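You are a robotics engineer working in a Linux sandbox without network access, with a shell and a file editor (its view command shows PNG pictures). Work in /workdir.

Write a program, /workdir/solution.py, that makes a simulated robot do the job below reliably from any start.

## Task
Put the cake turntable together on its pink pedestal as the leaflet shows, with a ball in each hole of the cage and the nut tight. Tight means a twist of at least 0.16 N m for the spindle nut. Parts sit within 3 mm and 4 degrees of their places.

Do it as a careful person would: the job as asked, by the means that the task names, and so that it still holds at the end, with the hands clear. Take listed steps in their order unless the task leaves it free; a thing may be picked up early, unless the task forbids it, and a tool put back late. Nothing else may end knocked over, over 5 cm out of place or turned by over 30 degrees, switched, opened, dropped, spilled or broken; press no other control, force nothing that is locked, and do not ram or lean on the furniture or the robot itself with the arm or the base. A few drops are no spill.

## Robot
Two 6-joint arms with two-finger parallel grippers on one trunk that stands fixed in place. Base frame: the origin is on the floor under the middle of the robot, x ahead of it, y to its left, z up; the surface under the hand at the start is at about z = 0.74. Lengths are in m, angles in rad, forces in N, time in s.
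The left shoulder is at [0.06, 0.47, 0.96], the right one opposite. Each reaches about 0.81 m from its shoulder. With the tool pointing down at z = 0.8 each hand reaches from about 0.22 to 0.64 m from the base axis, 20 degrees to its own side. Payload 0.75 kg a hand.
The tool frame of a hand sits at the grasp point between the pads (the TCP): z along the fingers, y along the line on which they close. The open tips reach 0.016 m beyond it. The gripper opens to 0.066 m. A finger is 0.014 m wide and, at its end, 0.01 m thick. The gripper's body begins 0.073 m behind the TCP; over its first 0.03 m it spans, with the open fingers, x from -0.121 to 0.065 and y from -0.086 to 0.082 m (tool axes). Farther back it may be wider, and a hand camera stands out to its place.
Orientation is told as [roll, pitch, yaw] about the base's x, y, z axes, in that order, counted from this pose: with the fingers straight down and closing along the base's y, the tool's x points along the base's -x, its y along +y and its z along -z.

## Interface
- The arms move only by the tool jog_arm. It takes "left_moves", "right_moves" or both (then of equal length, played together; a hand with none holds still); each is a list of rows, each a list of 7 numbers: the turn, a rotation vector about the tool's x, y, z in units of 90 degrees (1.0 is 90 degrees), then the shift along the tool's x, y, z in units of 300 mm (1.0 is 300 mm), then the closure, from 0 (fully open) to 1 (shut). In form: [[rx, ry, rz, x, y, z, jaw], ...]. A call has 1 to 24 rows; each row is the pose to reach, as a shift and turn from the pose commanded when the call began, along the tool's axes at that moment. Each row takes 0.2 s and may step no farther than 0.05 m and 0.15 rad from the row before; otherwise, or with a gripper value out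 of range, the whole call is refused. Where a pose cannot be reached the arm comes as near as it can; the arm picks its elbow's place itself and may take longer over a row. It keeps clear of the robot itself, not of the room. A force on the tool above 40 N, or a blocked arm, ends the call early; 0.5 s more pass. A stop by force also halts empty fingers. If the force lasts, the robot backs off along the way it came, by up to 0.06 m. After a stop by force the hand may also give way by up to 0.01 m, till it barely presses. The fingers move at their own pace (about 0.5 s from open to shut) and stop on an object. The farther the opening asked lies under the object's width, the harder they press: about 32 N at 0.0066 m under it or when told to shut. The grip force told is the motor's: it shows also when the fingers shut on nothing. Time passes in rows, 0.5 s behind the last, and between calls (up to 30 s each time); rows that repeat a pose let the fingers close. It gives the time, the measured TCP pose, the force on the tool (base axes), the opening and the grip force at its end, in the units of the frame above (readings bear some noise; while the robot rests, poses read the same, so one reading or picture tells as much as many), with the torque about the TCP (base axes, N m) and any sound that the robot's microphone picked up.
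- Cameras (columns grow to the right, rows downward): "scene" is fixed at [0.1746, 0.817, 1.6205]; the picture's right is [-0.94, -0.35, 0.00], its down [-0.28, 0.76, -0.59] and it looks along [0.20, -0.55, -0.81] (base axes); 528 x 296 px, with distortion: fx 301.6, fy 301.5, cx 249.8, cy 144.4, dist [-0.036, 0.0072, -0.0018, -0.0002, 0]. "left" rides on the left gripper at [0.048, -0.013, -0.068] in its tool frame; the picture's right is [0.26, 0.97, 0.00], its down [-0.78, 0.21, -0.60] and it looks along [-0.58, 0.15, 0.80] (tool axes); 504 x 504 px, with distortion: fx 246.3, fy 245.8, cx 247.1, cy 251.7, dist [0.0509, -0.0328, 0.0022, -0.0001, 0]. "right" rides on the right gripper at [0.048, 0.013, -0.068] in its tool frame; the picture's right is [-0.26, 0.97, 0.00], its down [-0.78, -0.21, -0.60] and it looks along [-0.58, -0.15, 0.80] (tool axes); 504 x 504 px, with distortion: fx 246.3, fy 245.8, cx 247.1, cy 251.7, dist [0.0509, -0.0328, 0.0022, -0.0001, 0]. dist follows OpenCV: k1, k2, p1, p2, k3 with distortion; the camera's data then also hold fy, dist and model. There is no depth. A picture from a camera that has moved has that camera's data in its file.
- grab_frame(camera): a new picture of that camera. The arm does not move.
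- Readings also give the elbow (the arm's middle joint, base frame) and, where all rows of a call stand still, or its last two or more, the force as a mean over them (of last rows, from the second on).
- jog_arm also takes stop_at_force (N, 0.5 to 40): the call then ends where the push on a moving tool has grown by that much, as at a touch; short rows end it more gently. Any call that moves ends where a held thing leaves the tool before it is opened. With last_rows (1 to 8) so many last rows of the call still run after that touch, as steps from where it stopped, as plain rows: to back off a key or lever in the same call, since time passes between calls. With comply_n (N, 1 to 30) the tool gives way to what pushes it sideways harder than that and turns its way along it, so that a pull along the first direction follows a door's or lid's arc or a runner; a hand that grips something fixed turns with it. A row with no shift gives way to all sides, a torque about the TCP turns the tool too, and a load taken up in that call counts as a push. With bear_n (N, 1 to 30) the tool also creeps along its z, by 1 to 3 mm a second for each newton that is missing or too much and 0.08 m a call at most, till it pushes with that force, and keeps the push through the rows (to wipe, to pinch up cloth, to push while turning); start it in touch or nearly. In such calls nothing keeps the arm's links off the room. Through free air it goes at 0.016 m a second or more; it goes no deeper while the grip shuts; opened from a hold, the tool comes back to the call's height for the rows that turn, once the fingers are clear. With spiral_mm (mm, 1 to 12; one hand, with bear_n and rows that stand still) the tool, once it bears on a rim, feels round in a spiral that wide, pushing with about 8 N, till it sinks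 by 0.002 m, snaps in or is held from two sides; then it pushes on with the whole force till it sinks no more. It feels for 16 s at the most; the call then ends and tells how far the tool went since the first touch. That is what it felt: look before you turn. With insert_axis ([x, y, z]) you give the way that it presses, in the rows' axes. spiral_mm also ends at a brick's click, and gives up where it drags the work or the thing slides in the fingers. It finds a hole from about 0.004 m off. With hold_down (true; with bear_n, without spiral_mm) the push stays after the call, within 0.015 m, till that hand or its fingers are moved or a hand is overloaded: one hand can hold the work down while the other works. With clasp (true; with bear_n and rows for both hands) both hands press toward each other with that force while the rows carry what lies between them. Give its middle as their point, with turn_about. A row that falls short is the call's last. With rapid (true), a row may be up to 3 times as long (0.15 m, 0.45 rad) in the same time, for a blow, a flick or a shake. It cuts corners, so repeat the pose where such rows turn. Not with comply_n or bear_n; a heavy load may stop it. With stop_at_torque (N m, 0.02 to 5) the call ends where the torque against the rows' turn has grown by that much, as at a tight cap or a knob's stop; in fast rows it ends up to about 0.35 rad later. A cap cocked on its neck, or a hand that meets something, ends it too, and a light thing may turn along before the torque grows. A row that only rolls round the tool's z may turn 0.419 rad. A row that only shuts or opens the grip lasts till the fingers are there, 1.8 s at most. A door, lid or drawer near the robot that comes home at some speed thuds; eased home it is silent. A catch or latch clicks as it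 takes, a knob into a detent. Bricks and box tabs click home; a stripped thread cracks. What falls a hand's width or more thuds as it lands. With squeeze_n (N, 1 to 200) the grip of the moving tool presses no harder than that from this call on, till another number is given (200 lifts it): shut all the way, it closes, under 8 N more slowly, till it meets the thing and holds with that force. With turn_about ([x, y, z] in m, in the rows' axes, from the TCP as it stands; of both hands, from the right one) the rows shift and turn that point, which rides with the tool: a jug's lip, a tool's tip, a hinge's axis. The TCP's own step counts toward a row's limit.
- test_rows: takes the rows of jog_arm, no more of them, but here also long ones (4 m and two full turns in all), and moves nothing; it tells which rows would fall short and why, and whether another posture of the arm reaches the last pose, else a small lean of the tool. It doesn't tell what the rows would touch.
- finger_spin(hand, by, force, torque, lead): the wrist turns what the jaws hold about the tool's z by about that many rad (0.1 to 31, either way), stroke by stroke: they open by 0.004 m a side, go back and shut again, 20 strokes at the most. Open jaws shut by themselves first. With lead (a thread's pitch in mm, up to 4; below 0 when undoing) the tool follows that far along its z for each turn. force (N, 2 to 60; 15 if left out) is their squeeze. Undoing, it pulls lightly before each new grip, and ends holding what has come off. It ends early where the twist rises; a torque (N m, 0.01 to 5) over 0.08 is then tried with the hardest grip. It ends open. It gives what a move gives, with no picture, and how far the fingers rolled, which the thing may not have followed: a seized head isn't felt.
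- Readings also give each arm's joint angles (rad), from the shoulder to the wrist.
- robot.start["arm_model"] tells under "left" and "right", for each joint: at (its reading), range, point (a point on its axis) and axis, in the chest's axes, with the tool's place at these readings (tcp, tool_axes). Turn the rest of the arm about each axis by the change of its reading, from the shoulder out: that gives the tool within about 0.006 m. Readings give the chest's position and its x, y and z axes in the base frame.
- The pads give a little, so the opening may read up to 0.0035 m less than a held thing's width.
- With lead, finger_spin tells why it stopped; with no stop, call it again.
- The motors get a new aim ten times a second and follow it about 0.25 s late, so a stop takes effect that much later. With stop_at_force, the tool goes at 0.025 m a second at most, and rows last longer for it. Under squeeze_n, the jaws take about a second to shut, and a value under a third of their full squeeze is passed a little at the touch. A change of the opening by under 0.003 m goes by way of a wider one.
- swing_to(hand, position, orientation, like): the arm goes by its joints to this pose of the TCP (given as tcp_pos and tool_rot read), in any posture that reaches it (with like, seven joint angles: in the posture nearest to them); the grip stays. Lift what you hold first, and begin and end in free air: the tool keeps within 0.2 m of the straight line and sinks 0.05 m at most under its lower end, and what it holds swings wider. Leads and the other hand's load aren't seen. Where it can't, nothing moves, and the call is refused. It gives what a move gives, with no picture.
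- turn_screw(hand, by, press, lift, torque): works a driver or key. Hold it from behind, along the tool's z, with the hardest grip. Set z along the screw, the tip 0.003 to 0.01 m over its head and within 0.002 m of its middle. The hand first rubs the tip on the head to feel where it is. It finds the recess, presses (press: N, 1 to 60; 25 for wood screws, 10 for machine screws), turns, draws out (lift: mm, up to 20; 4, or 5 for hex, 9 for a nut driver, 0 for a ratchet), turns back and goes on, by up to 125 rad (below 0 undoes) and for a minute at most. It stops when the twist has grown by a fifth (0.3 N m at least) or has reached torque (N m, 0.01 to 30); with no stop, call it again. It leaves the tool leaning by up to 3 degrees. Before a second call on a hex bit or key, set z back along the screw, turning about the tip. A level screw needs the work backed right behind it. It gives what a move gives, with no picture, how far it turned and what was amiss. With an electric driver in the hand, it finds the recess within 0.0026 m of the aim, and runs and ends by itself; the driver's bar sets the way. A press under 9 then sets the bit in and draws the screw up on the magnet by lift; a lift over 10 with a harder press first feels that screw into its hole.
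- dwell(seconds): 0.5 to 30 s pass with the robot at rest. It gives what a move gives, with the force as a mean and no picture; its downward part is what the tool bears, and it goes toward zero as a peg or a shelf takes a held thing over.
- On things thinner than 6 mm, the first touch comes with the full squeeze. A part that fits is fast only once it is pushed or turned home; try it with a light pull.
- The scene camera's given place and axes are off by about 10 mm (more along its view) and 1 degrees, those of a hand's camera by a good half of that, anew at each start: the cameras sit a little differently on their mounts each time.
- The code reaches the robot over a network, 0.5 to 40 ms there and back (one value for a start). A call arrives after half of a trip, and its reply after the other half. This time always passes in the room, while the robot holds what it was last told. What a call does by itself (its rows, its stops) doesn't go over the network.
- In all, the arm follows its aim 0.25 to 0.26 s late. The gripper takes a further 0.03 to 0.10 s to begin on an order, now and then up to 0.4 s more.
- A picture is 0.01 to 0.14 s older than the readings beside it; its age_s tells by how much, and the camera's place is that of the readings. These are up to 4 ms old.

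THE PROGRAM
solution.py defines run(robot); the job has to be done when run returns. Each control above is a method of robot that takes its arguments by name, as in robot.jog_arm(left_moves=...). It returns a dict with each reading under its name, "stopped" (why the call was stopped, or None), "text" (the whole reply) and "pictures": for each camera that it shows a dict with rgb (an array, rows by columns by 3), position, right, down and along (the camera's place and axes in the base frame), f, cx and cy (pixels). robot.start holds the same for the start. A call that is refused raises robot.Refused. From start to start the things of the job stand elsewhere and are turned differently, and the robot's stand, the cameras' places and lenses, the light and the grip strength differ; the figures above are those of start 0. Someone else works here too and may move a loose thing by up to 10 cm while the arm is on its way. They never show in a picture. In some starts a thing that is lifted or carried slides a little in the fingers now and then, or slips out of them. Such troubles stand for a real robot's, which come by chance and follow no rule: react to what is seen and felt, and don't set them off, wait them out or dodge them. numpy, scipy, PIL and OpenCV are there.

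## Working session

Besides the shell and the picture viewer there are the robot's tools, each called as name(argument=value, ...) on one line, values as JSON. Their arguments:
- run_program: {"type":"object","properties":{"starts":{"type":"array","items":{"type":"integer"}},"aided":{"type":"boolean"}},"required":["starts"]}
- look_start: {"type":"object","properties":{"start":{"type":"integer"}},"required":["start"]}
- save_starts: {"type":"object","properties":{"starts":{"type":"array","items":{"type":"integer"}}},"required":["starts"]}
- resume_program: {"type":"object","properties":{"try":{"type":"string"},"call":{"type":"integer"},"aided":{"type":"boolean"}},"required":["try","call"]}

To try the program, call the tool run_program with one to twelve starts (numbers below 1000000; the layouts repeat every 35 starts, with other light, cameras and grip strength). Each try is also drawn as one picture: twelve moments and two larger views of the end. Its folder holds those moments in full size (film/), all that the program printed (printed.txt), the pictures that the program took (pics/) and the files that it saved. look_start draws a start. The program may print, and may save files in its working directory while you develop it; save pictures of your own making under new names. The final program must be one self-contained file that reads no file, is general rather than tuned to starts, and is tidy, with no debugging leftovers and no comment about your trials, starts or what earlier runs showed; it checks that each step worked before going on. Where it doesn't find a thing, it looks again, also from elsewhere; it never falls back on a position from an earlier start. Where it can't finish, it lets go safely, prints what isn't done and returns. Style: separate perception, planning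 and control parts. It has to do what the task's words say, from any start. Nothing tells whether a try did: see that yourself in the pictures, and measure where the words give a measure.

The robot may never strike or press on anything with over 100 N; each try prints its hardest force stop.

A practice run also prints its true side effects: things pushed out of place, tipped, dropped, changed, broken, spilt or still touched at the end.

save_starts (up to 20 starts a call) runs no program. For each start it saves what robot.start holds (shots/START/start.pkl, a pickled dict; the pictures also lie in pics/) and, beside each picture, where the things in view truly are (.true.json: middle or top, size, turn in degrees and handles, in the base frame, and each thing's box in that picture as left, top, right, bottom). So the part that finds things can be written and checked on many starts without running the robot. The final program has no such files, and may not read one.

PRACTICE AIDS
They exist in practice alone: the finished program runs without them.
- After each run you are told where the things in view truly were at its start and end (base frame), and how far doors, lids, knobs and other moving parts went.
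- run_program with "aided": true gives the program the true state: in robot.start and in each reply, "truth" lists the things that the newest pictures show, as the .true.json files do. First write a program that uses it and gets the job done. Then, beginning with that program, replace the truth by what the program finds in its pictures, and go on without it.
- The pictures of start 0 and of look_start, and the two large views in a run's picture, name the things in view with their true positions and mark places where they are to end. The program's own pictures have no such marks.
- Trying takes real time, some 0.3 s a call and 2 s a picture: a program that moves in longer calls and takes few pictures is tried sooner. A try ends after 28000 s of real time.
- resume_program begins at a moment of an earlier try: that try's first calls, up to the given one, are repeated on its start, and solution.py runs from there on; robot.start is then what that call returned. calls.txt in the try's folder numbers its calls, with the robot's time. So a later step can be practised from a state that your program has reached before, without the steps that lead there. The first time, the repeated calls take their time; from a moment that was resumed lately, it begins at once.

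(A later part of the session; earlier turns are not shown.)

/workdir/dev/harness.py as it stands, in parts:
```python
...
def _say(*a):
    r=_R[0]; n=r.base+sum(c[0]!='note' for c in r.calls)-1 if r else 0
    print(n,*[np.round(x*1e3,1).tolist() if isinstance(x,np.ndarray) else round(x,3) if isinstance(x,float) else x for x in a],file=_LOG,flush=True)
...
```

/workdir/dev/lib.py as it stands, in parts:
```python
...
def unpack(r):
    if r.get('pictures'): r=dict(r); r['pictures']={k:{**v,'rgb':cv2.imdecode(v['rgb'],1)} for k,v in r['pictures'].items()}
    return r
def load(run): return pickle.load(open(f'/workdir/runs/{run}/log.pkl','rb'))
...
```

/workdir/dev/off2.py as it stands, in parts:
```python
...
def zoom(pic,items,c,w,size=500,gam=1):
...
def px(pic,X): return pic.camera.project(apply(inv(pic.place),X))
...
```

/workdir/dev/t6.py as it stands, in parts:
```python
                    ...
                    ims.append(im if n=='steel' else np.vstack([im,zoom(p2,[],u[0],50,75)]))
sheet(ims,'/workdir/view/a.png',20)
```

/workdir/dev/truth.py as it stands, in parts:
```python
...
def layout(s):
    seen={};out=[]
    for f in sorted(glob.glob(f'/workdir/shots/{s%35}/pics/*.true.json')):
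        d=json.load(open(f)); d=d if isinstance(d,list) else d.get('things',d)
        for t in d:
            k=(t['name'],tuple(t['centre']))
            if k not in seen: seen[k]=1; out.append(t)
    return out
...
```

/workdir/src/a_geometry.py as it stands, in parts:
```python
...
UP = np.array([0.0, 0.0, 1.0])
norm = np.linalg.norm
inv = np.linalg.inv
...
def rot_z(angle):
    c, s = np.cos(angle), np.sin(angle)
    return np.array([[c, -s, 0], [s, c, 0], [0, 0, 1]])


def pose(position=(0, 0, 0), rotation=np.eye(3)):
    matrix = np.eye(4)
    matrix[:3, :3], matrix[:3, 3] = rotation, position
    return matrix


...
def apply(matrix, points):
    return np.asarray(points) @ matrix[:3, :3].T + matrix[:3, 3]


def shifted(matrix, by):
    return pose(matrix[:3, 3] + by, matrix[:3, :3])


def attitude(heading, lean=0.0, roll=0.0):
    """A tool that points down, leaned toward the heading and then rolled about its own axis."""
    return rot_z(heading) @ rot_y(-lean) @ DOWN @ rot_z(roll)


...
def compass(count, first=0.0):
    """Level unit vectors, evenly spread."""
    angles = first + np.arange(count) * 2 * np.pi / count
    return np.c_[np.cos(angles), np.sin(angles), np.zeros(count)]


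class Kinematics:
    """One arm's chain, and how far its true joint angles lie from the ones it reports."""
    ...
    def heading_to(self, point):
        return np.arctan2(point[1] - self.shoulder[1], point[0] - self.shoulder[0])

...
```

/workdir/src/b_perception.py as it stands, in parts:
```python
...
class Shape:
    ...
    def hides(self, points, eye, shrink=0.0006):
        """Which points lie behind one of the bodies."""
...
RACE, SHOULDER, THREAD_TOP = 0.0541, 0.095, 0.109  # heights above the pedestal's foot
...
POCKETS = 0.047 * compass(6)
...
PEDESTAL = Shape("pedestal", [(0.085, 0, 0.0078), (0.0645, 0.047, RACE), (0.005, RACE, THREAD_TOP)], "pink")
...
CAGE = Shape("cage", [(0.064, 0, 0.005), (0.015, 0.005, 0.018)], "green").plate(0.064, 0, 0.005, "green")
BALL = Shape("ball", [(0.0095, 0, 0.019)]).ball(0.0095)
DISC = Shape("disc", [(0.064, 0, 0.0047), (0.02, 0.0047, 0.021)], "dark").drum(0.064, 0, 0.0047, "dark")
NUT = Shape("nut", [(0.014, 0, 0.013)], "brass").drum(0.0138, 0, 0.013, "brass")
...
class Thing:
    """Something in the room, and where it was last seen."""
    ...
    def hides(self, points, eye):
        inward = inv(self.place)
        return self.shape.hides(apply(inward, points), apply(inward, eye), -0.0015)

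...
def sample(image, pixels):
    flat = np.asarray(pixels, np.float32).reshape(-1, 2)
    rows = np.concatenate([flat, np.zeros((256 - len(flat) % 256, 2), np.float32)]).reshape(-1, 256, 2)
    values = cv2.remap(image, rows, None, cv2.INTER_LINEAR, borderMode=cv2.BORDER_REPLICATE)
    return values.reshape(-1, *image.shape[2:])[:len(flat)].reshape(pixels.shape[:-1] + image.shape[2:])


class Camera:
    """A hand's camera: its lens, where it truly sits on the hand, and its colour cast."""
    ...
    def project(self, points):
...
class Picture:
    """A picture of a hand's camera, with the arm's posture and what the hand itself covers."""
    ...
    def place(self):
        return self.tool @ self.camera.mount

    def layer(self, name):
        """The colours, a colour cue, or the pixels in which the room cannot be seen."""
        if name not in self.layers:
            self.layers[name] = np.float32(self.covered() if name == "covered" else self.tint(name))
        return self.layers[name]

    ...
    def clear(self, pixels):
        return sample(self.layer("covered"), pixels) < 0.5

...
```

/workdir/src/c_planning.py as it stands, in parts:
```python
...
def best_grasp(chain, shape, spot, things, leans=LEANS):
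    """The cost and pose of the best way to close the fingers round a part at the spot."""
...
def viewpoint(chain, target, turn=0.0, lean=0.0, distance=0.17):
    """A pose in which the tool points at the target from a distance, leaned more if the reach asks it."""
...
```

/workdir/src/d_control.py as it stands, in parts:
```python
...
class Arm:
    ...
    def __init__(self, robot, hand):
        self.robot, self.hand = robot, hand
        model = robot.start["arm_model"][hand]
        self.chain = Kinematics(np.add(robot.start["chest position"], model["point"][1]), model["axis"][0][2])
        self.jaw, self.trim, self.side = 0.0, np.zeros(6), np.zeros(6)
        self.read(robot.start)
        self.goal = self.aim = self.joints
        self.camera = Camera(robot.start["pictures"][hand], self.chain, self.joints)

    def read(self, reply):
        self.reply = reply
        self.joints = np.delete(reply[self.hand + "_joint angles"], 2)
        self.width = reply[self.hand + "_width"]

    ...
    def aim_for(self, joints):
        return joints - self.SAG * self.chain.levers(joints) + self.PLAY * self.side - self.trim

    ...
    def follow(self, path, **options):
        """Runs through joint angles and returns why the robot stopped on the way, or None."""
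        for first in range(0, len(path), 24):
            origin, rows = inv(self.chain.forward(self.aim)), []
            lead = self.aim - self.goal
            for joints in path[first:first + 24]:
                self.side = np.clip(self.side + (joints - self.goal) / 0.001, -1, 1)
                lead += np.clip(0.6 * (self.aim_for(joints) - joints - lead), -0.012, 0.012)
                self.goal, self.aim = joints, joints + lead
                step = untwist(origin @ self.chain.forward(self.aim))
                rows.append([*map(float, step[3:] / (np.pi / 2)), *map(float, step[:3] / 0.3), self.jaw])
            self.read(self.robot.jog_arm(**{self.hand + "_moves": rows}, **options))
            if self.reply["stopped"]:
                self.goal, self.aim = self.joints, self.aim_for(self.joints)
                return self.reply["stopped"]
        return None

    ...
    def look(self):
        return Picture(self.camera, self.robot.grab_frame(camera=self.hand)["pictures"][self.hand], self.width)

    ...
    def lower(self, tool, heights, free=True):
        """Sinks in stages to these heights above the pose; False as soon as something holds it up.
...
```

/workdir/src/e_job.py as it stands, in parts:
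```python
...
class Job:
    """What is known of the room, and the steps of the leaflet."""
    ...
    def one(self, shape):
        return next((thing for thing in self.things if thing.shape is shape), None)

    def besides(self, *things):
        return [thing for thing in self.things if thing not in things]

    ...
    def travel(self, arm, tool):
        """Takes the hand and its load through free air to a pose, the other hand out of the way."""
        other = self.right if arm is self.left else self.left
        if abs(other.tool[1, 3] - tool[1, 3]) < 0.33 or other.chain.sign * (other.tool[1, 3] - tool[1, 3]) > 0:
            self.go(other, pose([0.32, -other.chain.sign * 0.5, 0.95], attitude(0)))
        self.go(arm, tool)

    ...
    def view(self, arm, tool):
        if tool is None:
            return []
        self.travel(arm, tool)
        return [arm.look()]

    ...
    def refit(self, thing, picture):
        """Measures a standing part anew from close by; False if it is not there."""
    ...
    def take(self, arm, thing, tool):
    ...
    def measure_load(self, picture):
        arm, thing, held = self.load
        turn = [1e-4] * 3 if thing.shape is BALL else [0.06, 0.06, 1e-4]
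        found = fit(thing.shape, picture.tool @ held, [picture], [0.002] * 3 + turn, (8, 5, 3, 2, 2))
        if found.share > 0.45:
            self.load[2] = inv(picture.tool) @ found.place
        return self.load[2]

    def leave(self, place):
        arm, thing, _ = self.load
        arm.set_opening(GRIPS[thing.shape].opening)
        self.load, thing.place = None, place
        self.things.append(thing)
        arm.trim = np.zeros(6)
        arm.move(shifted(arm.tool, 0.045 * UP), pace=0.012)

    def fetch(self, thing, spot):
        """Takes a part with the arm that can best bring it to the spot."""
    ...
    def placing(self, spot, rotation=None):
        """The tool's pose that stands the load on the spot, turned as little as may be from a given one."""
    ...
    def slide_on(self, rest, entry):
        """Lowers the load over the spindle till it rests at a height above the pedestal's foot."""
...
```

```bash
cd /workdir && cat src/e_job.py; cat dev/harness.py dev/rec.py dev/mk.sh dev/lib.py dev/off2.py dev/truth.py
```

```text
# ======================================================================================================
# The job
# ======================================================================================================

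class Job:
    """What is known of the room, and the steps of the leaflet."""

    LEVELS = {PEDESTAL: (TABLE, 0.0003), CAGE: (TABLE + TRAY_FLOOR, 0.002), DISC: (TABLE + TRAY_FLOOR, 0.002),
              PLATTER: (TABLE + 0.017, 0.02)}

    def __init__(self, robot):
        self.robot = robot
        self.left, self.right = self.arms = [Arm(robot, hand) for hand in ("left", "right")]
        self.things, self.pictures, self.load = [], [], None

    def one(self, shape):
        return next((thing for thing in self.things if thing.shape is shape), None)

    def besides(self, *things):
        return [thing for thing in self.things if thing not in things]

    # ---- moving about

    def travel(self, arm, tool):
        """Takes the hand and its load through free air to a pose, the other hand out of the way."""
        other = self.right if arm is self.left else self.left
        if abs(other.tool[1, 3] - tool[1, 3]) < 0.33 or other.chain.sign * (other.tool[1, 3] - tool[1, 3]) > 0:
            self.go(other, pose([0.32, -other.chain.sign * 0.5, 0.95], attitude(0)))
        self.go(arm, tool)

    def go(self, arm, tool):
        points = [BODY, finger_points(arm.width)]
        if self.load and self.load[0] is arm:
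            points.append(apply(self.load[2], surface_points(self.load[1].shape)))
        arm.trim = np.zeros(6)
        stop = arm.move(*route(arm.chain, arm.tool, tool, np.vstack(points), self.things))
        if stop:
            raise Trouble(f"the {arm.hand} arm was stopped: {stop}")

    def view(self, arm, tool):
        if tool is None:
            return []
        self.travel(arm, tool)
        return [arm.look()]

    # ---- finding things

    def survey(self):
        """Looks the table over, calibrates both arms on the large parts, and finds everything else."""
        sightings = []
        for arm in self.arms:
            arm.anchor()
        for arm, stands in ((self.left, [(0.38, 0.6, 0.2, -0.1), (0.55, 0.52, 0, 0), (0.38, 0.35, -0.2, -0.15),
                                         (0.53, 0.25, -0.3, 0.1), (0.38, 0.1, -0.5, -0.1)]),
                            (self.right, [(0.38, -0.28, 0, -0.15), (0.55, -0.28, 0, 0), (0.5, -0.1, 0.5, 0.2),
                                          (0.36, -0.06, 0.4, -0.1)])):
            pictures = [picture for x, y, heading, lean in stands
                        for picture in self.view(arm, pose([x, y, 0.98], attitude(heading, lean)))]
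            arm.camera.balance([picture.raw for picture in pictures])
            calibrate_mount(arm.camera, pictures)
            self.note_sightings(pictures, sightings)
            for shape, turns in ((PEDESTAL, (-1.2, 0, 1.3)), (CAGE, (0,)), (PLATTER, (0.8,))) if arm is self.left else (
                    (CAGE, (1.2, 0, -1.3)), (DISC, (0.5,)), (PEDESTAL, (0,))):
                spots = [(picture.place @ seen)[:3, 3] for picture, other, seen, _ in sightings if other is shape]
                for turn in turns if spots else ():
                    tool = viewpoint(arm.chain, np.median(spots, 0) * [1, 1, 0] + 0.78 * UP, turn, 0.15 * abs(turn))
                    if tool is not None and tool[2, 3] > 0.91 and tool[0, 3] < 0.58:
                        self.note_sightings(self.view(arm, tool), sightings)
        spots, _ = calibrate_arms([arm.camera for arm in self.arms], sightings, self.LEVELS)
        self.things = [Thing(shape, pose(spot)) for shape, spot in spots.items()]
        for picture in self.pictures:
            picture.forget()
        for shape, count, around in ((LEAFLET, 1, (np.array([0.7, 0.2]), np.array([0.2, 0.4]))), (TRAY, 2, None)):
            for _, spot in search(shape, self.pictures, TABLE, around=around, least=0.45)[:count]:
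                found = fit(shape, pose(spot), self.pictures, [0.01, 0.01, 1e-4, 1e-4, 1e-4, 0.05], blockers=self.things)
                self.things.append(Thing(shape, found.place))
        self.find_brass(self.pictures)
        for _, spot in search(BALL, self.pictures, TABLE + 0.002, self.things)[:6]:
            self.things.append(Thing(BALL, self.standing(spot)))

    def note_sightings(self, pictures, sightings):
        self.pictures += pictures
        for picture, (shape, (level, _)) in itertools.product(pictures, self.LEVELS.items()):
            found = sight(shape, picture, level)
            if found:
                sightings.append((picture, shape, inv(picture.place) @ found.place, found.weight))

    def standing(self, spot):
        return pose([spot[0], spot[1], floor_at(spot, self.things)])

    def find_brass(self, pictures):
        options = []
        for shape in (BUSH, NUT):
            for score, spot in search(shape, pictures, TABLE + 0.002, self.things, least=0.15)[:3]:
                near = [picture for picture in pictures if norm(picture.place[:3, 3] - spot) < 0.45]
                found = fit(shape, self.standing(spot), near, [0.004, 0.004, 0.002] + [1e-4] * 3, (4, 3, 2), self.things)
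                options.append((found.share + 0.3 * score, Thing(shape, found.place)))
        pairs = [(first[0] + second[0], [first[1], second[1]]) for first, second in itertools.combinations(options, 2)
                 if first[1].shape is not second[1].shape and norm((first[1].spot - second[1].spot)[:2]) > 0.02]
        self.things += max(pairs, key=lambda pair: pair[0], default=(0, []))[1]

    def refit(self, thing, picture):
        """Measures a standing part anew from close by; False if it is not there."""
        others, guess = self.besides(thing), thing.place
        if thing.shape is BALL:
            spots = search(BALL, [picture], thing.spot[2], around=(thing.spot, 0.012))
            if not spots:
                return False
            guess = pose(spots[0][1])
        found = fit(thing.shape, guess, [picture], [0.004, 0.004, 0.001, 0.01, 0.01, 1e-4], (8, 5, 3, 2, 2), others)
        if found.share < 0.45 or found.count < 10:
            return False
        thing.place = found.place
        return True

    # ---- taking and leaving parts

    def take(self, arm, thing, tool):
        grip = GRIPS[thing.shape]
        rotation = tool[:3, :3]
        arm.jaw = 1 - grip.opening / arm.OPEN
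        clear = thing.shape.height - grip.height + 0.015
        self.travel(arm, shifted(tool, (clear + 0.03) * UP))
        for heights in ([clear], [clear / 2, 0.004, 0]):
            if not self.refit(thing, arm.look()):
                raise Trouble(f"the {thing.shape.name} is not where it was")
            tool = grasp_pose(thing.shape, thing.spot, rotation)
            if not arm.lower(tool, heights):
                raise Trouble(f"the fingers met something beside the {thing.shape.name}")
        held = inv(arm.tool) @ thing.place
        arm.set_opening(0)
        if abs(arm.width + 0.0015 - grip.width) > 0.004:
            raise Trouble(f"the fingers did not close on the {thing.shape.name}")
        self.things.remove(thing)
        self.load = [arm, thing, shifted(held, [0, -held[1, 3], 0])]
        arm.move(shifted(tool, 0.04 * UP), pace=0.012)

    def measure_load(self, picture):
        arm, thing, held = self.load
        turn = [1e-4] * 3 if thing.shape is BALL else [0.06, 0.06, 1e-4]
        found = fit(thing.shape, picture.tool @ held, [picture], [0.002] * 3 + turn, (8, 5, 3, 2, 2))
        if found.share > 0.45:
            self.load[2] = inv(picture.tool) @ found.place
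        return self.load[2]

    def leave(self, place):
        arm, thing, _ = self.load
        arm.set_opening(GRIPS[thing.shape].opening)
        self.load, thing.place = None, place
        self.things.append(thing)
        arm.trim = np.zeros(6)
        arm.move(shifted(arm.tool, 0.045 * UP), pace=0.012)

    def fetch(self, thing, spot):
        """Takes a part with the arm that can best bring it to the spot."""
        plans = [(*best_transfer(arm.chain, thing, spot, self.things), arm) for arm in self.arms]
        cost, tool, arm = min(plans, key=lambda plan: plan[0])
        if cost > 0.5:
            relay = self.plan_relay(thing, spot)
            if relay and relay[0] < cost:
                self.take(relay[2], thing, relay[1])
                self.set_down(relay[3])
                return self.fetch(thing, spot)
        if not np.isfinite(cost):
            raise Trouble(f"no hand can bring the {thing.shape.name}")
        self.take(arm, thing, tool)
        return arm

    def plan_relay(self, thing, spot):
        taker = min(self.arms, key=lambda arm: norm(arm.chain.shoulder - spot))
        giver = min(self.arms, key=lambda arm: norm(arm.chain.shoulder - thing.spot))
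        options = []
        for middle in relay_spots(thing, giver.chain, taker.chain, self.things):
            first, tool = best_transfer(giver.chain, thing, middle, self.things)
            second, _ = best_transfer(taker.chain, Thing(thing.shape, pose(middle)), spot, self.besides(thing))
            options.append((0.3 + 0.3 * first + second, tool, giver, middle))
        return min(options, key=lambda option: option[0], default=None)

    def placing(self, spot, rotation=None):
        """The tool's pose that stands the load on the spot, turned as little as may be from a given one."""
        arm, thing, held = self.load
        if thing.shape is BALL:
            if rotation is None:
                rotation = best_grasp(arm.chain, BALL, spot, self.things)[1][:3, :3]
            return pose(spot + BALL.sphere * UP - rotation @ apply(held, BALL.sphere * UP), rotation)
        if rotation is None:
            return best_placing(arm.chain, held, spot, GRIPS[thing.shape].opening, self.things)[1]
        turned = rotation @ held[:3, :3]
        return pose(spot, rot_z(np.arctan2(turned[1, 0], turned[0, 0]))) @ inv(held)

    def set_down(self, spot):
        arm = self.load[0]
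        tool = self.placing(spot)
        self.travel(arm, shifted(tool, 0.035 * UP))
        self.measure_load(arm.look())
        tool = self.placing(spot, tool[:3, :3])
        arm.lower(tool, [0.012, 0.004])
        arm.lower(tool, [-0.001], free=False)
        self.leave(pose(spot))

    def slide_on(self, rest, entry):
        """Lowers the load over the spindle till it rests at a height above the pedestal's foot."""
        arm, thing, _ = self.load
        pedestal = self.one(PEDESTAL)
        tool = self.placing(pedestal.spot + rest * UP)
        self.travel(arm, shifted(tool, (THREAD_TOP - rest + 0.03) * UP))
        for heights in ([THREAD_TOP - rest + 0.012], [THREAD_TOP - rest + 0.005, entry - rest + 0.002]):
            picture = arm.look()
            held = self.measure_load(picture)
            if thing.shape.radius < 0.03:
                self.things.append(Thing(thing.shape, picture.tool @ held))
                self.refit(pedestal, picture)
                self.things.pop()
            tool = self.placing(pedestal.spot + rest * UP, tool[:3, :3])
            arm.lower(tool, heights)
        arm.look()
        depths = np.arange(entry - rest - 0.005, 0.002, -0.006)
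        if not arm.lower(tool, [*depths, 0], free=False):
            arm.look()
            raise Trouble(f"the {thing.shape.name} does not go on")
        self.leave(pose(pedestal.spot + rest * UP))

    # ---- the leaflet's steps

    def fit_bush(self):
        self.fetch(self.one(BUSH), self.one(PEDESTAL).spot + RACE * UP)
        self.slide_on(RACE, THREAD_TOP)

    def fit_cage(self):
        self.fetch(self.one(CAGE), self.one(PEDESTAL).spot + RACE * UP)
        self.slide_on(RACE, SHOULDER)

    def steps(self):
        return [self.survey, self.fit_bush, self.fit_cage]
import io as _io, sys as _sys
_SH={v.name:v for v in list(globals().values()) if isinstance(v,Shape)}
class _P(_pk.Pickler):
    def persistent_id(s,o):
        if isinstance(o,Shape) and _SH.get(o.name) is o: return 'S'+o.name
        if isinstance(o,Recorder): return 'robot'
        if isinstance(o,type) and globals().get(o.__name__) is o and o.__module__==Job.__module__: return 'C'+o.__name__
def _dump(job,f):
    for p in job.pictures: p.layers={}
    for a in job.arms: a.reply={k:v for k,v in a.reply.items() if k!='pictures'}
    _P(open(f,'wb')).dump(job)
def _load(f,robot):
    class U(_pk.Unpickler):
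        def persistent_load(s,i): return robot if i=='robot' else _SH[i[1:]] if i[0]=='S' else globals()[i[1:]]
    return U(open(f,'rb')).load()
_LOG=open('dev.txt','w') if 'runs' in __import__('os').getcwd() or 1 else None
_R=[None]
def _say(*a):
    r=_R[0]; n=r.base+sum(c[0]!='note' for c in r.calls)-1 if r else 0
    print(n,*[np.round(x*1e3,1).tolist() if isinstance(x,np.ndarray) else round(x,3) if isinstance(x,float) else x for x in a],file=_LOG,flush=True)
_fit0=fit
def fit(shape,guess,pictures,doubt,*a,**k):
    f=_fit0(shape,guess,pictures,doubt,*a,**k)
    if _R[0] and _R[0].on and len(pictures)==1:
        _say('  fit',shape.name,f.place[:3,3],'moved',f.place[:3,3]-guess[:3,3],'tilt',f.place[:2,2],float(f.share),f.count)
        p=pictures[0]; _R[0].note('fit',name=shape.name,rel=inv(p.place)@f.place,guess=inv(p.place)@guess,share=f.share,mount=p.camera.mount,gains=p.camera.gains,errors=p.camera.chain.errors,told=p.camera.told)
    return f
_move0=Arm.move
def _move(s,*t,**k):
    r=_move0(s,*t,**k)
    if _R[0].on: _say(' ',s.hand[0],'move',t[-1][:3,3],'lean %.2f'%np.arccos(min(1,-t[-1][2,2])),'miss',s.tool[:3,3]-t[-1][:3,3],'w %.1f'%(s.width*1e3),r or '')
    return r
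Arm.move=_move
_open0=Arm.set_opening
def _open(s,w,**k):
    r=_open0(s,w,**k); _say(' ',s.hand[0],'jaw',w,'w %.1f'%(s.width*1e3),s.reply[s.hand+'_grasp_force'],r or ''); return r
Arm.set_opening=_open
def run(robot):
    robot=_R[0]=Recorder(robot); robot.base=0; robot.on=False; first=0
    try:
        if RESUME:
            job=_load(f'/workdir/runs/{RESUME[0]}/ck{RESUME[1]}.pkl',robot); first=RESUME[1]; robot.base=job.ncall
        else: job=Job(robot)
        for k,step in list(enumerate(job.steps()))[first:LAST]:
            job.ncall=robot.base+sum(c[0]!='note' for c in robot.calls)-1; robot.on=k>0
            _dump(job,f'ck{k}.pkl'); print('ck',k,job.ncall,end='; '); _say('STEP',k); t0=_tm.process_time(); step(); _say('cpu',_tm.process_time()-t0)
            if k==0:
                for t in job.things: _say(t.shape.name,t.spot)
        job.ncall=robot.base+sum(c[0]!='note' for c in robot.calls)-1; _dump(job,f'ck{k+1}.pkl'); print('end',job.ncall)
    except Exception: print(_tb.format_exc()[-700:])
    robot.save()


# ---------------------------------------------------------------- dev harness
import pickle as _pk, time as _tm, traceback as _tb
class Recorder:
    def __init__(s,robot):
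        s._r=robot; s.start=robot.start; s.Refused=robot.Refused; s.calls=[('start',{},s._pack(robot.start))]
    def _pack(s,r):
        r=dict(r)
        if r.get('pictures'): r['pictures']={k:{**v,'rgb':cv2.imencode('.png',v['rgb'],[cv2.IMWRITE_PNG_COMPRESSION,1])[1]} for k,v in r['pictures'].items()}
        return r
    def __getattr__(s,n):
        def f(**kw):
            r=getattr(s._r,n)(**kw); s.calls.append((n,kw,s._pack(r))); return r
        return f
    def note(s,tag,**kw): s.calls.append(('note',tag,kw))
    def save(s): _pk.dump(s.calls,open('log.pkl','wb'))
#!/bin/bash
# dev/mk.sh [LAST] [RUN CK] [extra file]
cd /workdir; R=None; [ -n "$2" ] && [ "$2" != "-" ] && R="('$2',$3)"
(cat src/*.py dev/rec.py; echo "RESUME=$R; LAST=${1:-99}"; cat dev/harness.py; [ -n "$4" ] && cat $4) > solution.py
cd /tmp && python3 -c "import sys; sys.path.insert(0,'/workdir'); import solution"; date +%T
import sys,pickle,cv2,numpy as np
sys.path.insert(0,'/workdir'); sys.path.insert(0,'/workdir/dev')
np.set_printoptions(precision=2,suppress=True,linewidth=200)
from sheet import sheet
def unpack(r):
    if r.get('pictures'): r=dict(r); r['pictures']={k:{**v,'rgb':cv2.imdecode(v['rgb'],1)} for k,v in r['pictures'].items()}
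    return r
def load(run): return pickle.load(open(f'/workdir/runs/{run}/log.pkl','rb'))
def shots(run): return [(kw['camera'],unpack(r)['pictures'][kw['camera']]) for n,kw,r in load(run) if n=='grab_frame']
from lib import *
import time,importlib,glob
from truth import layout,where
exec(''.join(open(f).read() for f in sorted(glob.glob('/workdir/src/[abc]_*.py'))))
def setup(run):
    L=load(run); st=unpack(L[0][2]); cams={}; P=[]
    for h,s in(('left',-1),('right',1)):
        cams[h]=Camera(st['pictures'][h],Kinematics([.06,-.47*s,.96],s),np.delete(st[h+'_joint angles'],2))
    last=st
    for n,kw,r in L[1:]:
        if n=='note': continue
        if n=='grab_frame': h=kw['camera']; p=Picture(cams[h],unpack(r)['pictures'][h],last[h+'_width']); p.hand=h; p.truth=r.get('truth'); P.append(p)
        elif 'time' in r: last=r
    return cams,P
def draw(pic,items,im=None,sc=1):
    if im is None: im=cv2.resize(pic.raw[:,:,::-1],None,fx=sc,fy=sc,interpolation=cv2.INTER_CUBIC).copy()
    for shape,place,col in items:
        rel=inv(pic.place)@place; eye=inv(rel)[:3,3]
        for X,_,sh,_ in shape.outline(eye):
            for u in pic.camera.project(apply(rel,X[sh&~shape.hides(X,eye)])):
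                if abs(u).max()<900: cv2.circle(im,tuple(np.int32(((u+.5)*sc-.5)*8)),6,col,-1,cv2.LINE_AA,3)
    return im
def setup_old(run):
    L=[e for e in pickle.load(open(f'/workdir/runs/{run}/log.pkl','rb')) if e['pic']]; cams={}; P=[]
    for e in L:
        (h,sh),=e['pic'].items(); s=-1 if h=='left' else 1
        if h not in cams: cams[h]=Camera(sh,Kinematics([.06,-.47*s,.96],s),np.delete(e['r'][h+'_joint angles'],2))
        p=Picture(cams[h],sh,e['r'][h+'_width']); p.hand=h; P.append(p)
    return cams,P
def zoom(pic,items,c,w,size=500,gam=1):
    sc=size/w; M=np.array([[sc,0,size/2-c[0]*sc],[0,sc,size/2-c[1]*sc]])
    im=cv2.warpAffine(np.uint8(255*(pic.raw[:,:,::-1]/255.)**gam),M,(size,size),flags=cv2.INTER_CUBIC)
    for shape,place,col in items:
        rel=inv(pic.place)@place; eye=inv(rel)[:3,3]
        for X,_,sh,_ in shape.outline(eye):
            for u in pic.camera.project(apply(rel,X[sh&~shape.hides(X,eye)])):
                if abs(u).max()<900: cv2.circle(im,tuple(np.int32((u*sc+M[:,2])*8)),8,col,-1,cv2.LINE_AA,3)
    return im
def px(pic,X): return pic.camera.project(apply(inv(pic.place),X))
def calibrated(s):
    cal,pl=pickle.load(open('/tmp/cal.pkl','rb'))[s]; cams,P=setup(f'011_start{s}')
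    for h,c in cams.items(): c.chain.errors,c.mount,c.gains=cal[h]; c.by_fingers=c.mount
    A=np.array([where(s,n)[0][:2] for n in pl]); B=np.array([v[:2] for v in pl.values()]); a,b=A-A.mean(0),B-B.mean(0)
    th=np.arctan2((a[:,0]*b[:,1]-a[:,1]*b[:,0]).sum(),(a*b).sum()); R=rot_z(th); G=pose(np.r_[B.mean(0),0]-R@np.r_[A.mean(0),0],R)
    return cams,P,pl,G
import json,glob,numpy as np
def layout(s):
    seen={};out=[]
    for f in sorted(glob.glob(f'/workdir/shots/{s%35}/pics/*.true.json')):
        d=json.load(open(f)); d=d if isinstance(d,list) else d.get('things',d)
        for t in d:
            k=(t['name'],tuple(t['centre']))
            if k not in seen: seen[k]=1; out.append(t)
    return out
def where(s,n): return [np.array(t['centre']) for t in layout(s) if n in t['name']]
if __name__=='__main__':
    L=np.array([.06,.47]);R=np.array([.06,-.47])
    for s in range(35):
        T=layout(s); g=lambda n:[t for t in T if n in t['name']]
        d=lambda t:'%2.0f/%2.0f'%(100*np.linalg.norm(t['centre'][:2]-L),100*np.linalg.norm(t['centre'][:2]-R))
        xy=lambda t:'%d,%d'%(round(t['centre'][0]*100),round(t['centre'][1]*100))
        print(s,'ped',*map(xy,g('pedestal')),*map(d,g('pedestal')),'cage',*map(xy,g('cage')),*map(d,g('cage')),'disc',*map(d,g('disc')),'tray',[(xy(t),int(t['yaw'])) for t in g('tray')],'pl',*map(xy,g('platter')[:1]),[t['centre'][2] for t in g('platter')[:1]],'lf',[(xy(t),int(t['yaw'])) for t in g('leaflet')],'b',*map(d,g('steel')))
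```

View /workdir/start0/pics/000_scene.png

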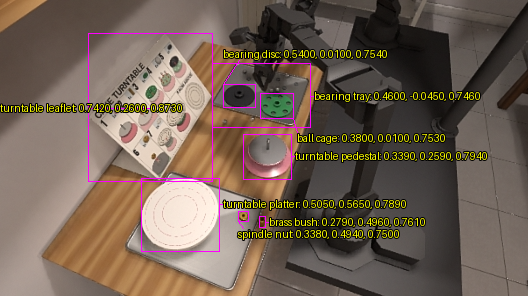

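```bash
cd /workdir && for s in 5 31; do echo == $s; cat runs/012_start$s/dev.txt; python3 -c "
import sys; sys.path.insert(0,'dev')
from truth import *
for t in layout($s): print(t['name'],t['centre'])
" | grep -E "bush|nut|pedestal"; done; echo; cat runs/012_start0/dev.txt | tail -n +16; ls runs/012_start0
```

```text
== 5
0 STEP 0
39 cpu 36.26
39 pedestal [508.4, 187.3, 740.0]
39 disc [536.9, -84.9, 743.5]
39 cage [376.8, -86.7, 745.4]
39 leaflet [650.8, 222.7, 740.0]
39 tray [457.5, -142.2, 739.9]
39 tray [451.4, 469.9, 740.0]
39 bush [336.3, 320.7, 739.9]
39 nut [344.8, 543.0, 743.8]
39 ball [276.0, -102.0, 740.0]
39 ball [434.0, -212.0, 744.0]
39 ball [276.0, -236.0, 740.0]
39 ball [386.0, -336.0, 740.0]
39 ball [290.0, 102.0, 740.0]
39 ball [334.0, 96.0, 740.0]
39 STEP 1
41   r move [320.0, -500.0, 950.0] lean 0.00 miss [-1.3, -0.9, 0.1] w 65.7 
42   l move [339.0, 319.3, 841.1] lean 0.00 miss [0.1, -2.5, -0.9] w 40.1 
43   fit bush [337.0, 321.6, 739.6] moved [0.6, 0.8, -0.3] tilt [-1.3, 3.2] 0.365 19
turntable pedestal [0.514, 0.181, 0.794]
brass bush [0.344, 0.315, 0.761]
spindle nut [0.354, 0.54, 0.75]
== 31
0 STEP 0
41 cpu 37.939
41 pedestal [438.2, 293.7, 739.9]
41 cage [376.3, 11.9, 746.2]
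41 disc [536.7, 12.9, 744.2]
41 leaflet [645.1, 269.0, 740.0]
41 tray [456.9, -43.0, 739.9]
41 tray [452.6, 568.3, 739.9]
41 bush [358.5, 454.0, 742.0]
41 nut [276.7, 326.0, 736.9]
41 ball [414.0, -104.0, 744.0]
41 ball [386.0, -224.0, 740.0]
41 ball [492.0, -252.0, 740.0]
41 ball [264.0, -52.0, 740.0]
41 ball [552.0, -66.0, 744.0]
41 ball [570.0, -188.0, 740.0]
41 STEP 1
42   l move [361.5, 453.9, 843.2] lean 0.00 miss [0.4, 0.1, -1.5] w 40.0 
43   fit bush [358.1, 454.5, 741.8] moved [-0.4, 0.5, -0.2] tilt [-0.2, -0.6] 0.346 18
turntable pedestal [0.444, 0.29, 0.794]
brass bush [0.365, 0.451, 0.765]
spindle nut [0.283, 0.323, 0.746]

44 ball [410.0, -70.0, 744.0]
44 ball [544.0, 166.0, 740.0]
44 STEP 1
46   r move [320.0, -500.0, 950.0] lean 0.00 miss [-1.9, 0.4, -1.5] w 66.2 
47   l move [285.1, 497.4, 841.5] lean 0.00 miss [-1.5, 1.3, -0.2] w 40.0 
48   fit bush [281.1, 497.0, 740.2] moved [-1.0, -0.0, -0.1] tilt [-3.9, -0.1] 0.769 40
49   l move [284.1, 497.4, 811.4] lean 0.00 miss [-0.9, 0.1, -0.8] w 40.0 
50   fit bush [281.2, 497.2, 739.9] moved [0.1, 0.1, -0.3] tilt [-8.0, -2.1] 0.673 35
51   l move [284.2, 497.5, 794.1] lean 0.00 miss [0.6, 0.0, 0.5] w 40.0 
52   l move [284.2, 497.5, 781.1] lean 0.00 miss [-1.1, 1.4, -0.9] w 40.0 
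53   l move [284.2, 497.5, 777.1] lean 0.00 miss [-0.7, -0.9, -0.9] w 40.0 
54   l jaw 0 w 16.7 32.1 
55   l move [284.2, 497.5, 817.1] lean 0.00 miss [-0.2, -0.9, 1.4] w 16.7 
56   l move [346.2, 259.5, 915.2] lean 0.01 miss [-0.9, -0.2, -1.4] w 16.7 
57   fit bush [342.6, 261.3, 877.6] moved [0.1, -0.1, 0.1] tilt [13.1, -2.2] 0.318 7
57   fit pedestal [343.8, 261.2, 740.1] moved [-0.4, 0.3, 0.1] tilt [0.0, 0.5] 0.822 97
58   l move [345.8, 259.8, 897.3] lean 0.01 miss [0.5, -1.2, -1.7] w 16.7 
59   fit bush [344.2, 259.6, 859.5] moved [0.2, -0.0, 0.1] tilt [7.8, -1.1] 0.318 7
59   fit pedestal [343.7, 261.0, 740.0] moved [-0.0, -0.2, -0.0] tilt [2.4, -0.8] 0.802 77
60   l move [345.8, 259.6, 890.3] lean 0.01 miss [-0.2, -0.4, 0.7] w 16.7 
61   l move [345.8, 259.6, 887.3] lean 0.01 miss [-0.8, 0.6, -0.2] w 16.7 
63   l move [345.8, 259.6, 880.3] lean 0.01 miss [0.4, -0.3, -0.6] w 16.7 
64   l move [345.8, 259.6, 874.3] lean 0.01 miss [-0.5, -0.5, -1.0] w 16.7 
65   l move [345.8, 259.6, 868.3] lean 0.01 miss [0.7, -0.5, 1.9] w 16.7 
66   l move [345.8, 259.6, 862.3] lean 0.01 miss [-0.5, 0.3, -0.5] w 16.7 
67   l move [345.8, 259.6, 856.3] lean 0.01 miss [0.3, -0.3, 0.1] w 16.7 
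68   l move [345.8, 259.6, 850.3] lean 0.01 miss [-0.2, 0.1, -0.7] w 16.7 
69   l move [345.8, 259.6, 844.3] lean 0.01 miss [-0.8, 0.5, -0.1] w 16.7 
70   l move [345.8, 259.6, 838.3] lean 0.01 miss [-0.6, 0.4, -1.8] w 16.7 
71   l move [345.8, 259.6, 830.4] lean 0.01 miss [-0.1, 0.5, -0.3] w 16.7 
72   l jaw 0.04 w 39.8 0.0 
73   l move [345.3, 260.7, 874.0] lean 0.01 miss [-0.9, 1.1, -1.3] w 39.8 
73 cpu 1.313
73 STEP 2
74   l move [387.9, 9.8, 824.0] lean 0.00 miss [-1.1, -1.1, 1.6] w 47.8 
75   fit cage [386.0, 13.1, 745.9] moved [-0.1, 0.9, 0.1] tilt [0.3, 0.7] 1.0 65
76   l move [387.8, 10.7, 794.1] lean 0.00 miss [-1.1, -1.9, -0.8] w 47.8 
77   fit cage [385.9, 13.2, 746.0] moved [-0.1, 0.1, 0.1] tilt [1.1, 0.8] 0.982 54
78   l move [387.7, 10.8, 781.5] lean 0.00 miss [-1.8, -0.1, 0.9] w 47.8 
79   l move [387.7, 10.8, 772.7] lean 0.00 miss [-2.2, 2.0, -3.8] w 47.8 
80   l move [387.7, 10.8, 768.7] lean 0.00 miss [0.1, 0.7, 1.0] w 47.8 
81   l jaw 0 w 28.0 31.5 
82   l move [387.7, 10.8, 808.7] lean 0.00 miss [1.7, 1.7, -1.4] w 28.0 
83   l move [345.8, 259.5, 902.8] lean 0.00 miss [-0.5, -1.2, 1.4] w 27.8 
84   fit cage [342.7, 259.7, 881.2] moved [0.0, 0.1, 0.8] tilt [-5.9, -1.9] 1.0 43
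85   l move [345.8, 259.4, 883.9] lean 0.00 miss [0.6, -0.7, 0.7] w 27.8 
86   fit cage [343.4, 260.5, 861.6] moved [0.0, 0.0, 0.0] tilt [-3.3, 2.7] 1.0 43
87   l move [345.7, 259.4, 876.9] lean 0.00 miss [-0.0, -0.2, -0.3] w 27.7 
88   l move [345.7, 259.4, 859.9] lean 0.00 miss [-1.0, 0.1, -0.3] w 27.6 
90   l move [345.7, 259.4, 852.9] lean 0.00 miss [0.0, 0.7, -0.4] w 27.6 
91   l move [345.7, 259.4, 846.9] lean 0.00 miss [-0.5, 1.1, -1.4] w 27.6 
92   l move [345.7, 259.4, 840.9] lean 0.00 miss [-0.6, 1.1, -1.2] w 27.6 
93   l move [345.7, 259.4, 834.9] lean 0.00 miss [-0.1, 0.7, -0.8] w 27.6 
94   l move [345.7, 259.4, 828.9] lean 0.00 miss [-0.9, 1.3, -1.7] w 27.6 
95   l move [345.7, 259.4, 822.9] lean 0.00 miss [-1.1, 1.5, -0.3] w 27.6 
96   l move [345.7, 259.4, 817.0] lean 0.00 miss [-0.3, 0.9, 3.5] w 27.6 
97   l jaw 0.048 w 48.2 0.1 
98   l move [345.4, 261.1, 862.6] lean 0.01 miss [-1.2, 1.5, -1.3] w 48.5 
98 cpu 1.212
calls.txt
ck0.pkl
ck1.pkl
ck2.pkl
ck3.pkl
dev.txt
film
film.png
log.pkl
pics
printed.txt
solution.py
```

```bash
cd /workdir && cat dev/sheet.py; cat > dev/vf.py <<'E'
# vf.py RUN:CALL[:W[:gamma]] ... -> view/a.png : pictures with the fits that followed
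from off2 import *
SH={v.name:v for v in list(globals().values()) if isinstance(v,Shape)}
_C={}
def pics(run):
    if run in _C: return _C[run]
    L=load(run); st=unpack(L[0][2]); out={}; n=-1; last=st; cur=None
    base=0
    try: base=int(open(f'/workdir/runs/{run}/dev.txt').readline().split()[0])
    except Exception: pass
    for name,kw,r in L:
        if name=='note':
            if cur is not None and kw=='fit': cur['fits'].append(r)
            continue
        n+=1
        if name=='grab_frame': cur=out[n+base]=dict(hand=kw['camera'],shot=r,last=last,fits=[])
        elif 'time' in r: last=r
    _C[run]=out; return out
def getpic(run,call):
    O=pics(run); e=O[call]; h=e['hand']; s=-1 if h=='left' else 1
    shot=unpack(e['shot'])['pictures'][h]
    cam=Camera(shot,Kinematics([.06,-.47*s,.96],s),np.delete(e['last'][h+'_joint angles'],2))
    f=e['fits'][0] if e['fits'] else next((x['fits'][0] for x in O.values() if x['fits'] and x['hand']==h),None)
    if f: cam.mount=cam.by_fingers=f['mount']; cam.gains=f['gains']; cam.chain.errors=f['errors']; cam.told=f['told']
    p=Picture(cam,shot,e['last'][h+'_width']); p.fits=[(SH[f['name']],p.place@f['rel'],f) for f in e['fits'] if f['name'] in SH]; p.truth=e['shot'].get('truth'); return p
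if __name__=='__main__':
    ims=[]; size=int(__import__('os').environ.get('SZ',450))
    for a in sys.argv[1:]:
        a=a.split(':'); p=getpic(a[0],int(a[1])); w=float(a[2]) if len(a)>2 else 504; g=float(a[3]) if len(a)>3 else .8
        c=(252,252) if w>=500 or not p.fits else px(p,p.fits[0][1][:3,3]+p.fits[0][0].height/2*UP)
        if len(a)>5: c=(float(a[4]),float(a[5]))
        items=[] if g<0 else [(s,pl,(0,255,0)) for s,pl,_ in p.fits]
        im=zoom(p,items,c,w,size,abs(g)); cv2.putText(im,a[0][-8:]+':'+a[1],(4,14),0,.45,(0,255,255)); ims.append(im)
    n=min(len(ims),int(__import__('os').environ.get('NC',3)))
    while len(ims)%n: ims.append(0*ims[0])
    cv2.imwrite('/workdir/view/a.png',np.vstack([np.hstack(ims[i:i+n]) for i in range(0,len(ims),n)]))
E
export OMP_NUM_THREADS=1 OPENBLAS_NUM_THREADS=1; cd dev; python3 vf.py 012_start5:43:130 012_start31:43:130 012_start0:48:130 012_start0:57:200 012_start0:62:200:-.8:270:330 012_start0:84
```

```text
import pickle,sys,cv2,numpy as np
def sheet(ims,out,cols=3,sc=1):
    ims=[cv2.resize(i,None,fx=sc,fy=sc,interpolation=cv2.INTER_CUBIC if sc>1 else cv2.INTER_AREA) if sc!=1 else i for i in ims]
    H=max(i.shape[0] for i in ims);W=max(i.shape[1] for i in ims)
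    rows=(len(ims)+cols-1)//cols; S=np.zeros((rows*H,cols*W,3),np.uint8)
    for k,i in enumerate(ims): S[k//cols*H:k//cols*H+i.shape[0],k%cols*W:k%cols*W+i.shape[1]]=i
    cv2.imwrite(out,S)
def pics(run):
    L=pickle.load(open(run+'/log.pkl','rb'))
    return [e for e in L if e['pic']]
if __name__=='__main__':
    P=pics(sys.argv[1]); idx=eval(sys.argv[2]); ims=[]
    for k in idx:
        e=P[k]; im=list(e['pic'].values())[0]['rgb'][:,:,::-1].copy()
        cv2.putText(im,f"{k} {e['tag'][4:]}",(5,20),0,.6,(0,255,255),2); ims.append(im)
    sheet(ims,'view/a.png',int(sys.argv[3]) if len(sys.argv)>3 else 3,float(sys.argv[4]) if len(sys.argv)>4 else 1)
```

View /workdir/view/a.png

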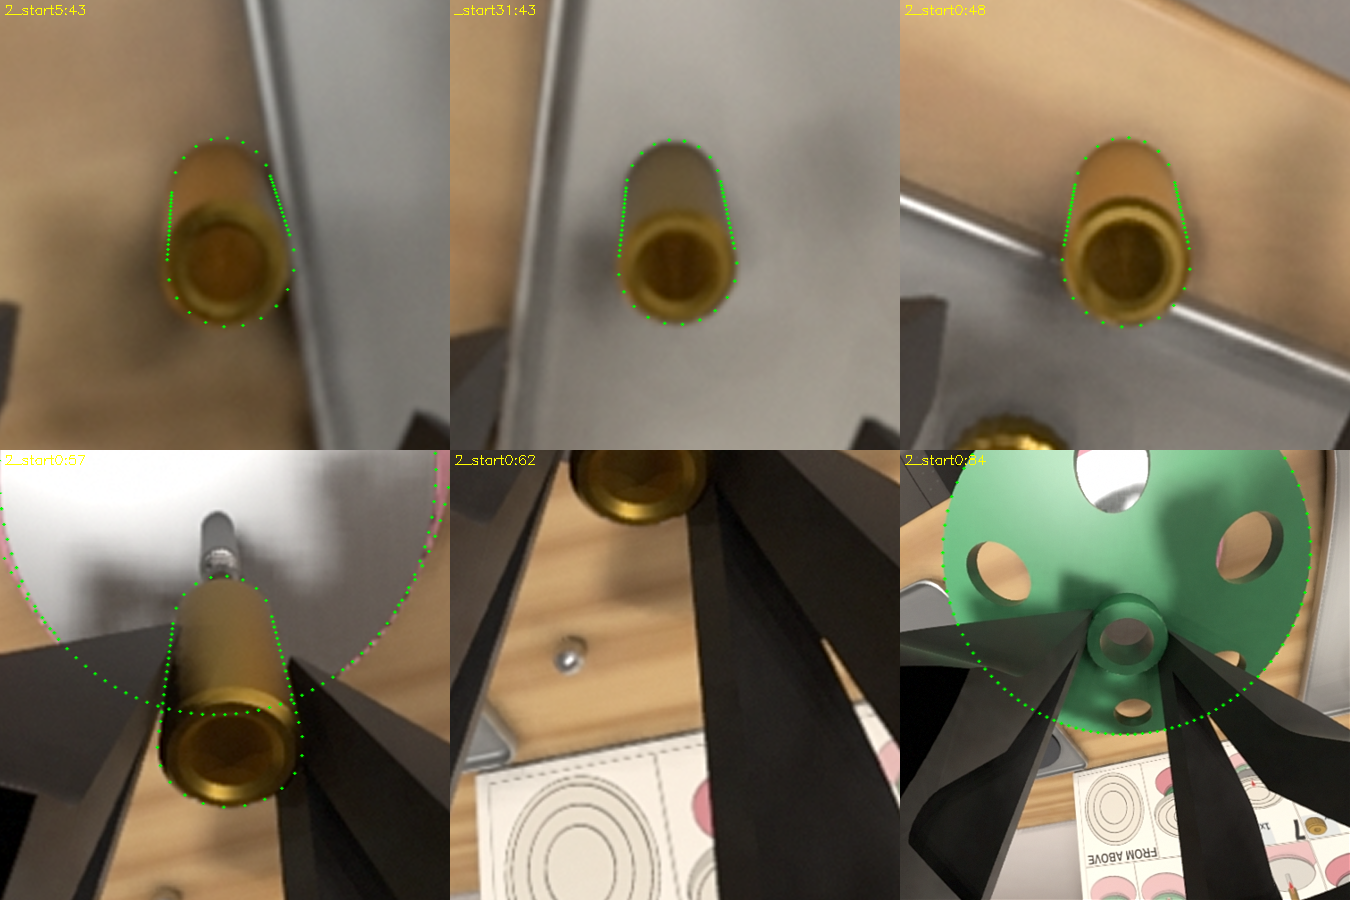

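```bash
cd /workdir && python3 - <<'E'
import re
p='src/d_control.py'; s=open(p).read()
s=s.replace("self.goal, self.aim = self.joints, self.aim_for(self.joints)\n","self.goal = self.aim = self.joints\n")
open(p,'w').write(s)
E
cat > dev/e1.py <<'E'
def pocket_turn(picture, cage, blockers):
    angles = np.arange(360) * np.pi / 180
    points = cage.spot + 0.047 * compass(360) + 0.0025 * UP
    pixels = picture.camera.project(apply(inv(picture.place), points))
    shows = picture.clear(pixels)
    for b in blockers: shows &= ~b.hides(points + 0.003 * UP, picture.place[:3, 3])
    green = sample(picture.layer("green"), pixels)[shows]
    turns = angles[:60]
    holes = abs((angles[shows] - turns[:, None] + np.pi / 6) % (np.pi / 3) - np.pi / 6) < 0.2
    score = -(holes * (green - green.mean())).sum(1) / np.sqrt(holes.sum(1) + 1)
    return turns[score.argmax()]
def _ball(self):
    cage=self.one(CAGE); ped=self.one(PEDESTAL)
    if not hasattr(self,'filled'):
        self.filled=[]; pic=self.view(self.left,viewpoint(self.left.chain,cage.spot,0,0,0.13))[0]
        self.refit(cage,pic); cage.place=pose(cage.spot,rot_z(pocket_turn(pic,cage,[]))); self.turn=pocket_turn(pic,cage,[]); _say('turn',float(self.turn))
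    ball=min([t for t in self.things if t.shape is BALL and t not in self.filled],key=lambda t:norm(t.spot-cage.spot))
    spot=apply(pose(ped.spot+RACE*UP,rot_z(self.turn)),POCKETS[len(self.filled)])
    arm=self.fetch(ball,spot+0.004*UP)
    tool=self.placing(spot+0.004*UP)
    self.travel(arm,shifted(tool,0.04*UP)); pic=arm.look(); self.measure_load(pic)
    _say('turn',float(pocket_turn(pic,cage,self.filled+[Thing(BALL,pic.tool@self.load[2])])))
    tool=self.placing(spot+0.004*UP,tool[:3,:3])
    arm.lower(tool,[0.015,0.005,0]); arm.look(); self.leave(pose(spot)); self.filled.append(ball); arm.look()
def _disc(self):
    self.fetch(self.one(DISC), self.one(PEDESTAL).spot + (RACE+.019) * UP)
    self.slide_on(RACE+.019, SHOULDER); self.left.look()
def _nut(self):
    nut=self.one(NUT); arm=self.left; ped=self.one(PEDESTAL)
    self.take(arm,nut,best_grasp(arm.chain,NUT,nut.spot,self.besides(nut),[0])[1])
    spot=ped.spot+THREAD_TOP*UP; tool=self.placing(spot,attitude(arm.chain.heading_to(spot)))
    self.travel(arm,shifted(tool,0.03*UP)); self.measure_load(arm.look()); tool=self.placing(spot,tool[:3,:3])
    arm.lower(tool,[0.012]); self.measure_load(arm.look()); tool=self.placing(spot,tool[:3,:3]); arm.lower(tool,[0.005,0.002]); arm.look()
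    arm.lower(tool,[-0.004],free=False); arm.look()
Job.steps=lambda s:[s.survey,s.fit_bush,s.fit_cage]+[lambda:_ball(s)]*6+[lambda:_disc(s),lambda:_nut(s)]
E
dev/mk.sh 99 012_start0 3 dev/e1.py
```

```text
11:26:31
```

resume_program(try="012_start0", call=98, aided=true)

```text
start 0: the program ran to its end; ended at 220 s after 6 calls; force stops 0; side effects: none; picture: runs/013_start0/film.png
truly, at the start (base frame, m): turntable pedestal middle [0.339, 0.259, 0.794], turned 121.0 degrees; brass bush middle [0.279, 0.496, 0.761], turned -35.0 degrees; ball cage middle [0.38, 0.01, 0.753], turned -90.0 degrees; steel ball middle [0.403, -0.073, 0.753], turned -52.0 degrees; steel ball middle [0.54, 0.161, 0.749], turned -116.0 degrees; steel ball middle [0.445, 0.112, 0.749], turned 119.0 degrees; steel ball middle [0.425, -0.061, 0.753], turned -113.0 degrees; steel ball middle [0.57, -0.13, 0.753], turned -156.0 degrees; steel ball middle [0.386, -0.168, 0.753], turned -80.0 degrees; bearing disc middle [0.54, 0.01, 0.754], turned -90.0 degrees; turntable platter middle [0.505, 0.565, 0.789], turned -90.0 degrees; spindle nut middle [0.338, 0.494, 0.75], turned -76.0 degrees; bearing tray middle [0.46, -0.045, 0.746], turned -90.0 degrees; turntable leaflet middle [0.742, 0.26, 0.873], turned -90.0 degrees
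truly, at the end (base frame, m): turntable pedestal middle [0.339, 0.259, 0.794], turned 121.0 degrees; brass bush middle [0.339, 0.259, 0.816], turned -76.0 degrees; ball cage middle [0.339, 0.259, 0.804], turned -76.0 degrees; steel ball middle [0.403, -0.073, 0.753], turned -52.0 degrees; steel ball middle [0.54, 0.161, 0.749], turned -116.0 degrees; steel ball middle [0.445, 0.112, 0.749], turned 119.0 degrees; steel ball middle [0.425, -0.061, 0.753], turned -113.0 degrees; steel ball middle [0.57, -0.13, 0.753], turned -156.0 degrees; steel ball middle [0.386, -0.168, 0.753], turned -80.0 degrees; bearing disc middle [0.54, 0.01, 0.754], turned -90.0 degrees; turntable platter middle [0.505, 0.565, 0.789], turned -90.0 degrees; spindle nut middle [0.338, 0.494, 0.75], turned -76.0 degrees; bearing tray middle [0.46, -0.045, 0.746], turned -90.0 degrees; turntable leaflet middle [0.742, 0.26, 0.873], turned -90.0 degrees; drum tray middle [0.642, -0.06, 0.516], turned -90.0 degrees
ck 3 98; tm.process_time()-t0)
                                                                                                      ~~~~^^
  File "solution.py", line 1247, in <lambda>
    Job.steps=lambda s:[s.survey,s.fit_bush,s.fit_cage]+[lambda:_ball(s)]*6+[lambda:_disc(s),lambda:_nut(s)]
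                                                                ~~~~~^^^
  File "solution.py", line 1231, in _ball
    arm=self.fetch(ball,spot+0.004*UP)
  File "solution.py", line 1075, in fetch
    self.take(arm, thing, tool)
    ~~~~~~~~~^^^^^^^^^^^^^^^^^^
  File "solution.py", line 1035, in take
    raise Trouble(f"the {thing.shape.name} is not where it was")
<run_path>.Trouble: the ball is not where it was
```

```bash
cd /workdir && cat runs/013_start0/dev.txt; grep ball runs/012_start0/dev.txt; export OMP_NUM_THREADS=1 OPENBLAS_NUM_THREADS=1; cd dev; python3 vf.py 013_start0:100 013_start0:102 013_start0:104:150; cut -c1-150 ../runs/013_start0/calls.txt | tail -8
```

```text
98 STEP 3
99   l move [343.7, 261.0, 924.1] lean 0.00 miss [1.2, -1.0, 1.6] w 47.6 
100   fit cage [342.7, 261.8, 796.7] moved [-1.1, 0.9, 2.5] tilt [-3.1, 1.1] 1.0 84
100 turn 0.768
101   l move [448.1, 109.5, 812.5] lean 0.00 miss [-1.1, -2.0, -0.0] w 33.7 
102   fit ball [453.1, 110.0, 740.1] moved [-0.9, -2.0, 0.1] tilt [-0.1, -0.1] 0.556 10
103   l move [453.2, 107.5, 782.6] lean 0.00 miss [0.5, -0.7, 1.7] w 33.7 
104   fit ball [454.3, 107.6, 740.1] moved [-0.8, -2.3, -0.0] tilt [-0.0, -0.1] 0.286 4
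44 ball [578.0, -126.0, 744.0]
44 ball [432.0, -56.0, 744.0]
44 ball [394.0, -166.0, 744.0]
44 ball [448.0, 112.0, 740.0]
44 ball [410.0, -70.0, 744.0]
44 ball [544.0, 166.0, 740.0]
97 206.1 s jog_arm
98 207.9 s jog_arm
99 210.6 s jog_arm
100 210.6 s grab_frame
101 218.5 s jog_arm
102 218.5 s grab_frame
103 220.3 s jog_arm
104 220.3 s grab_frame
```

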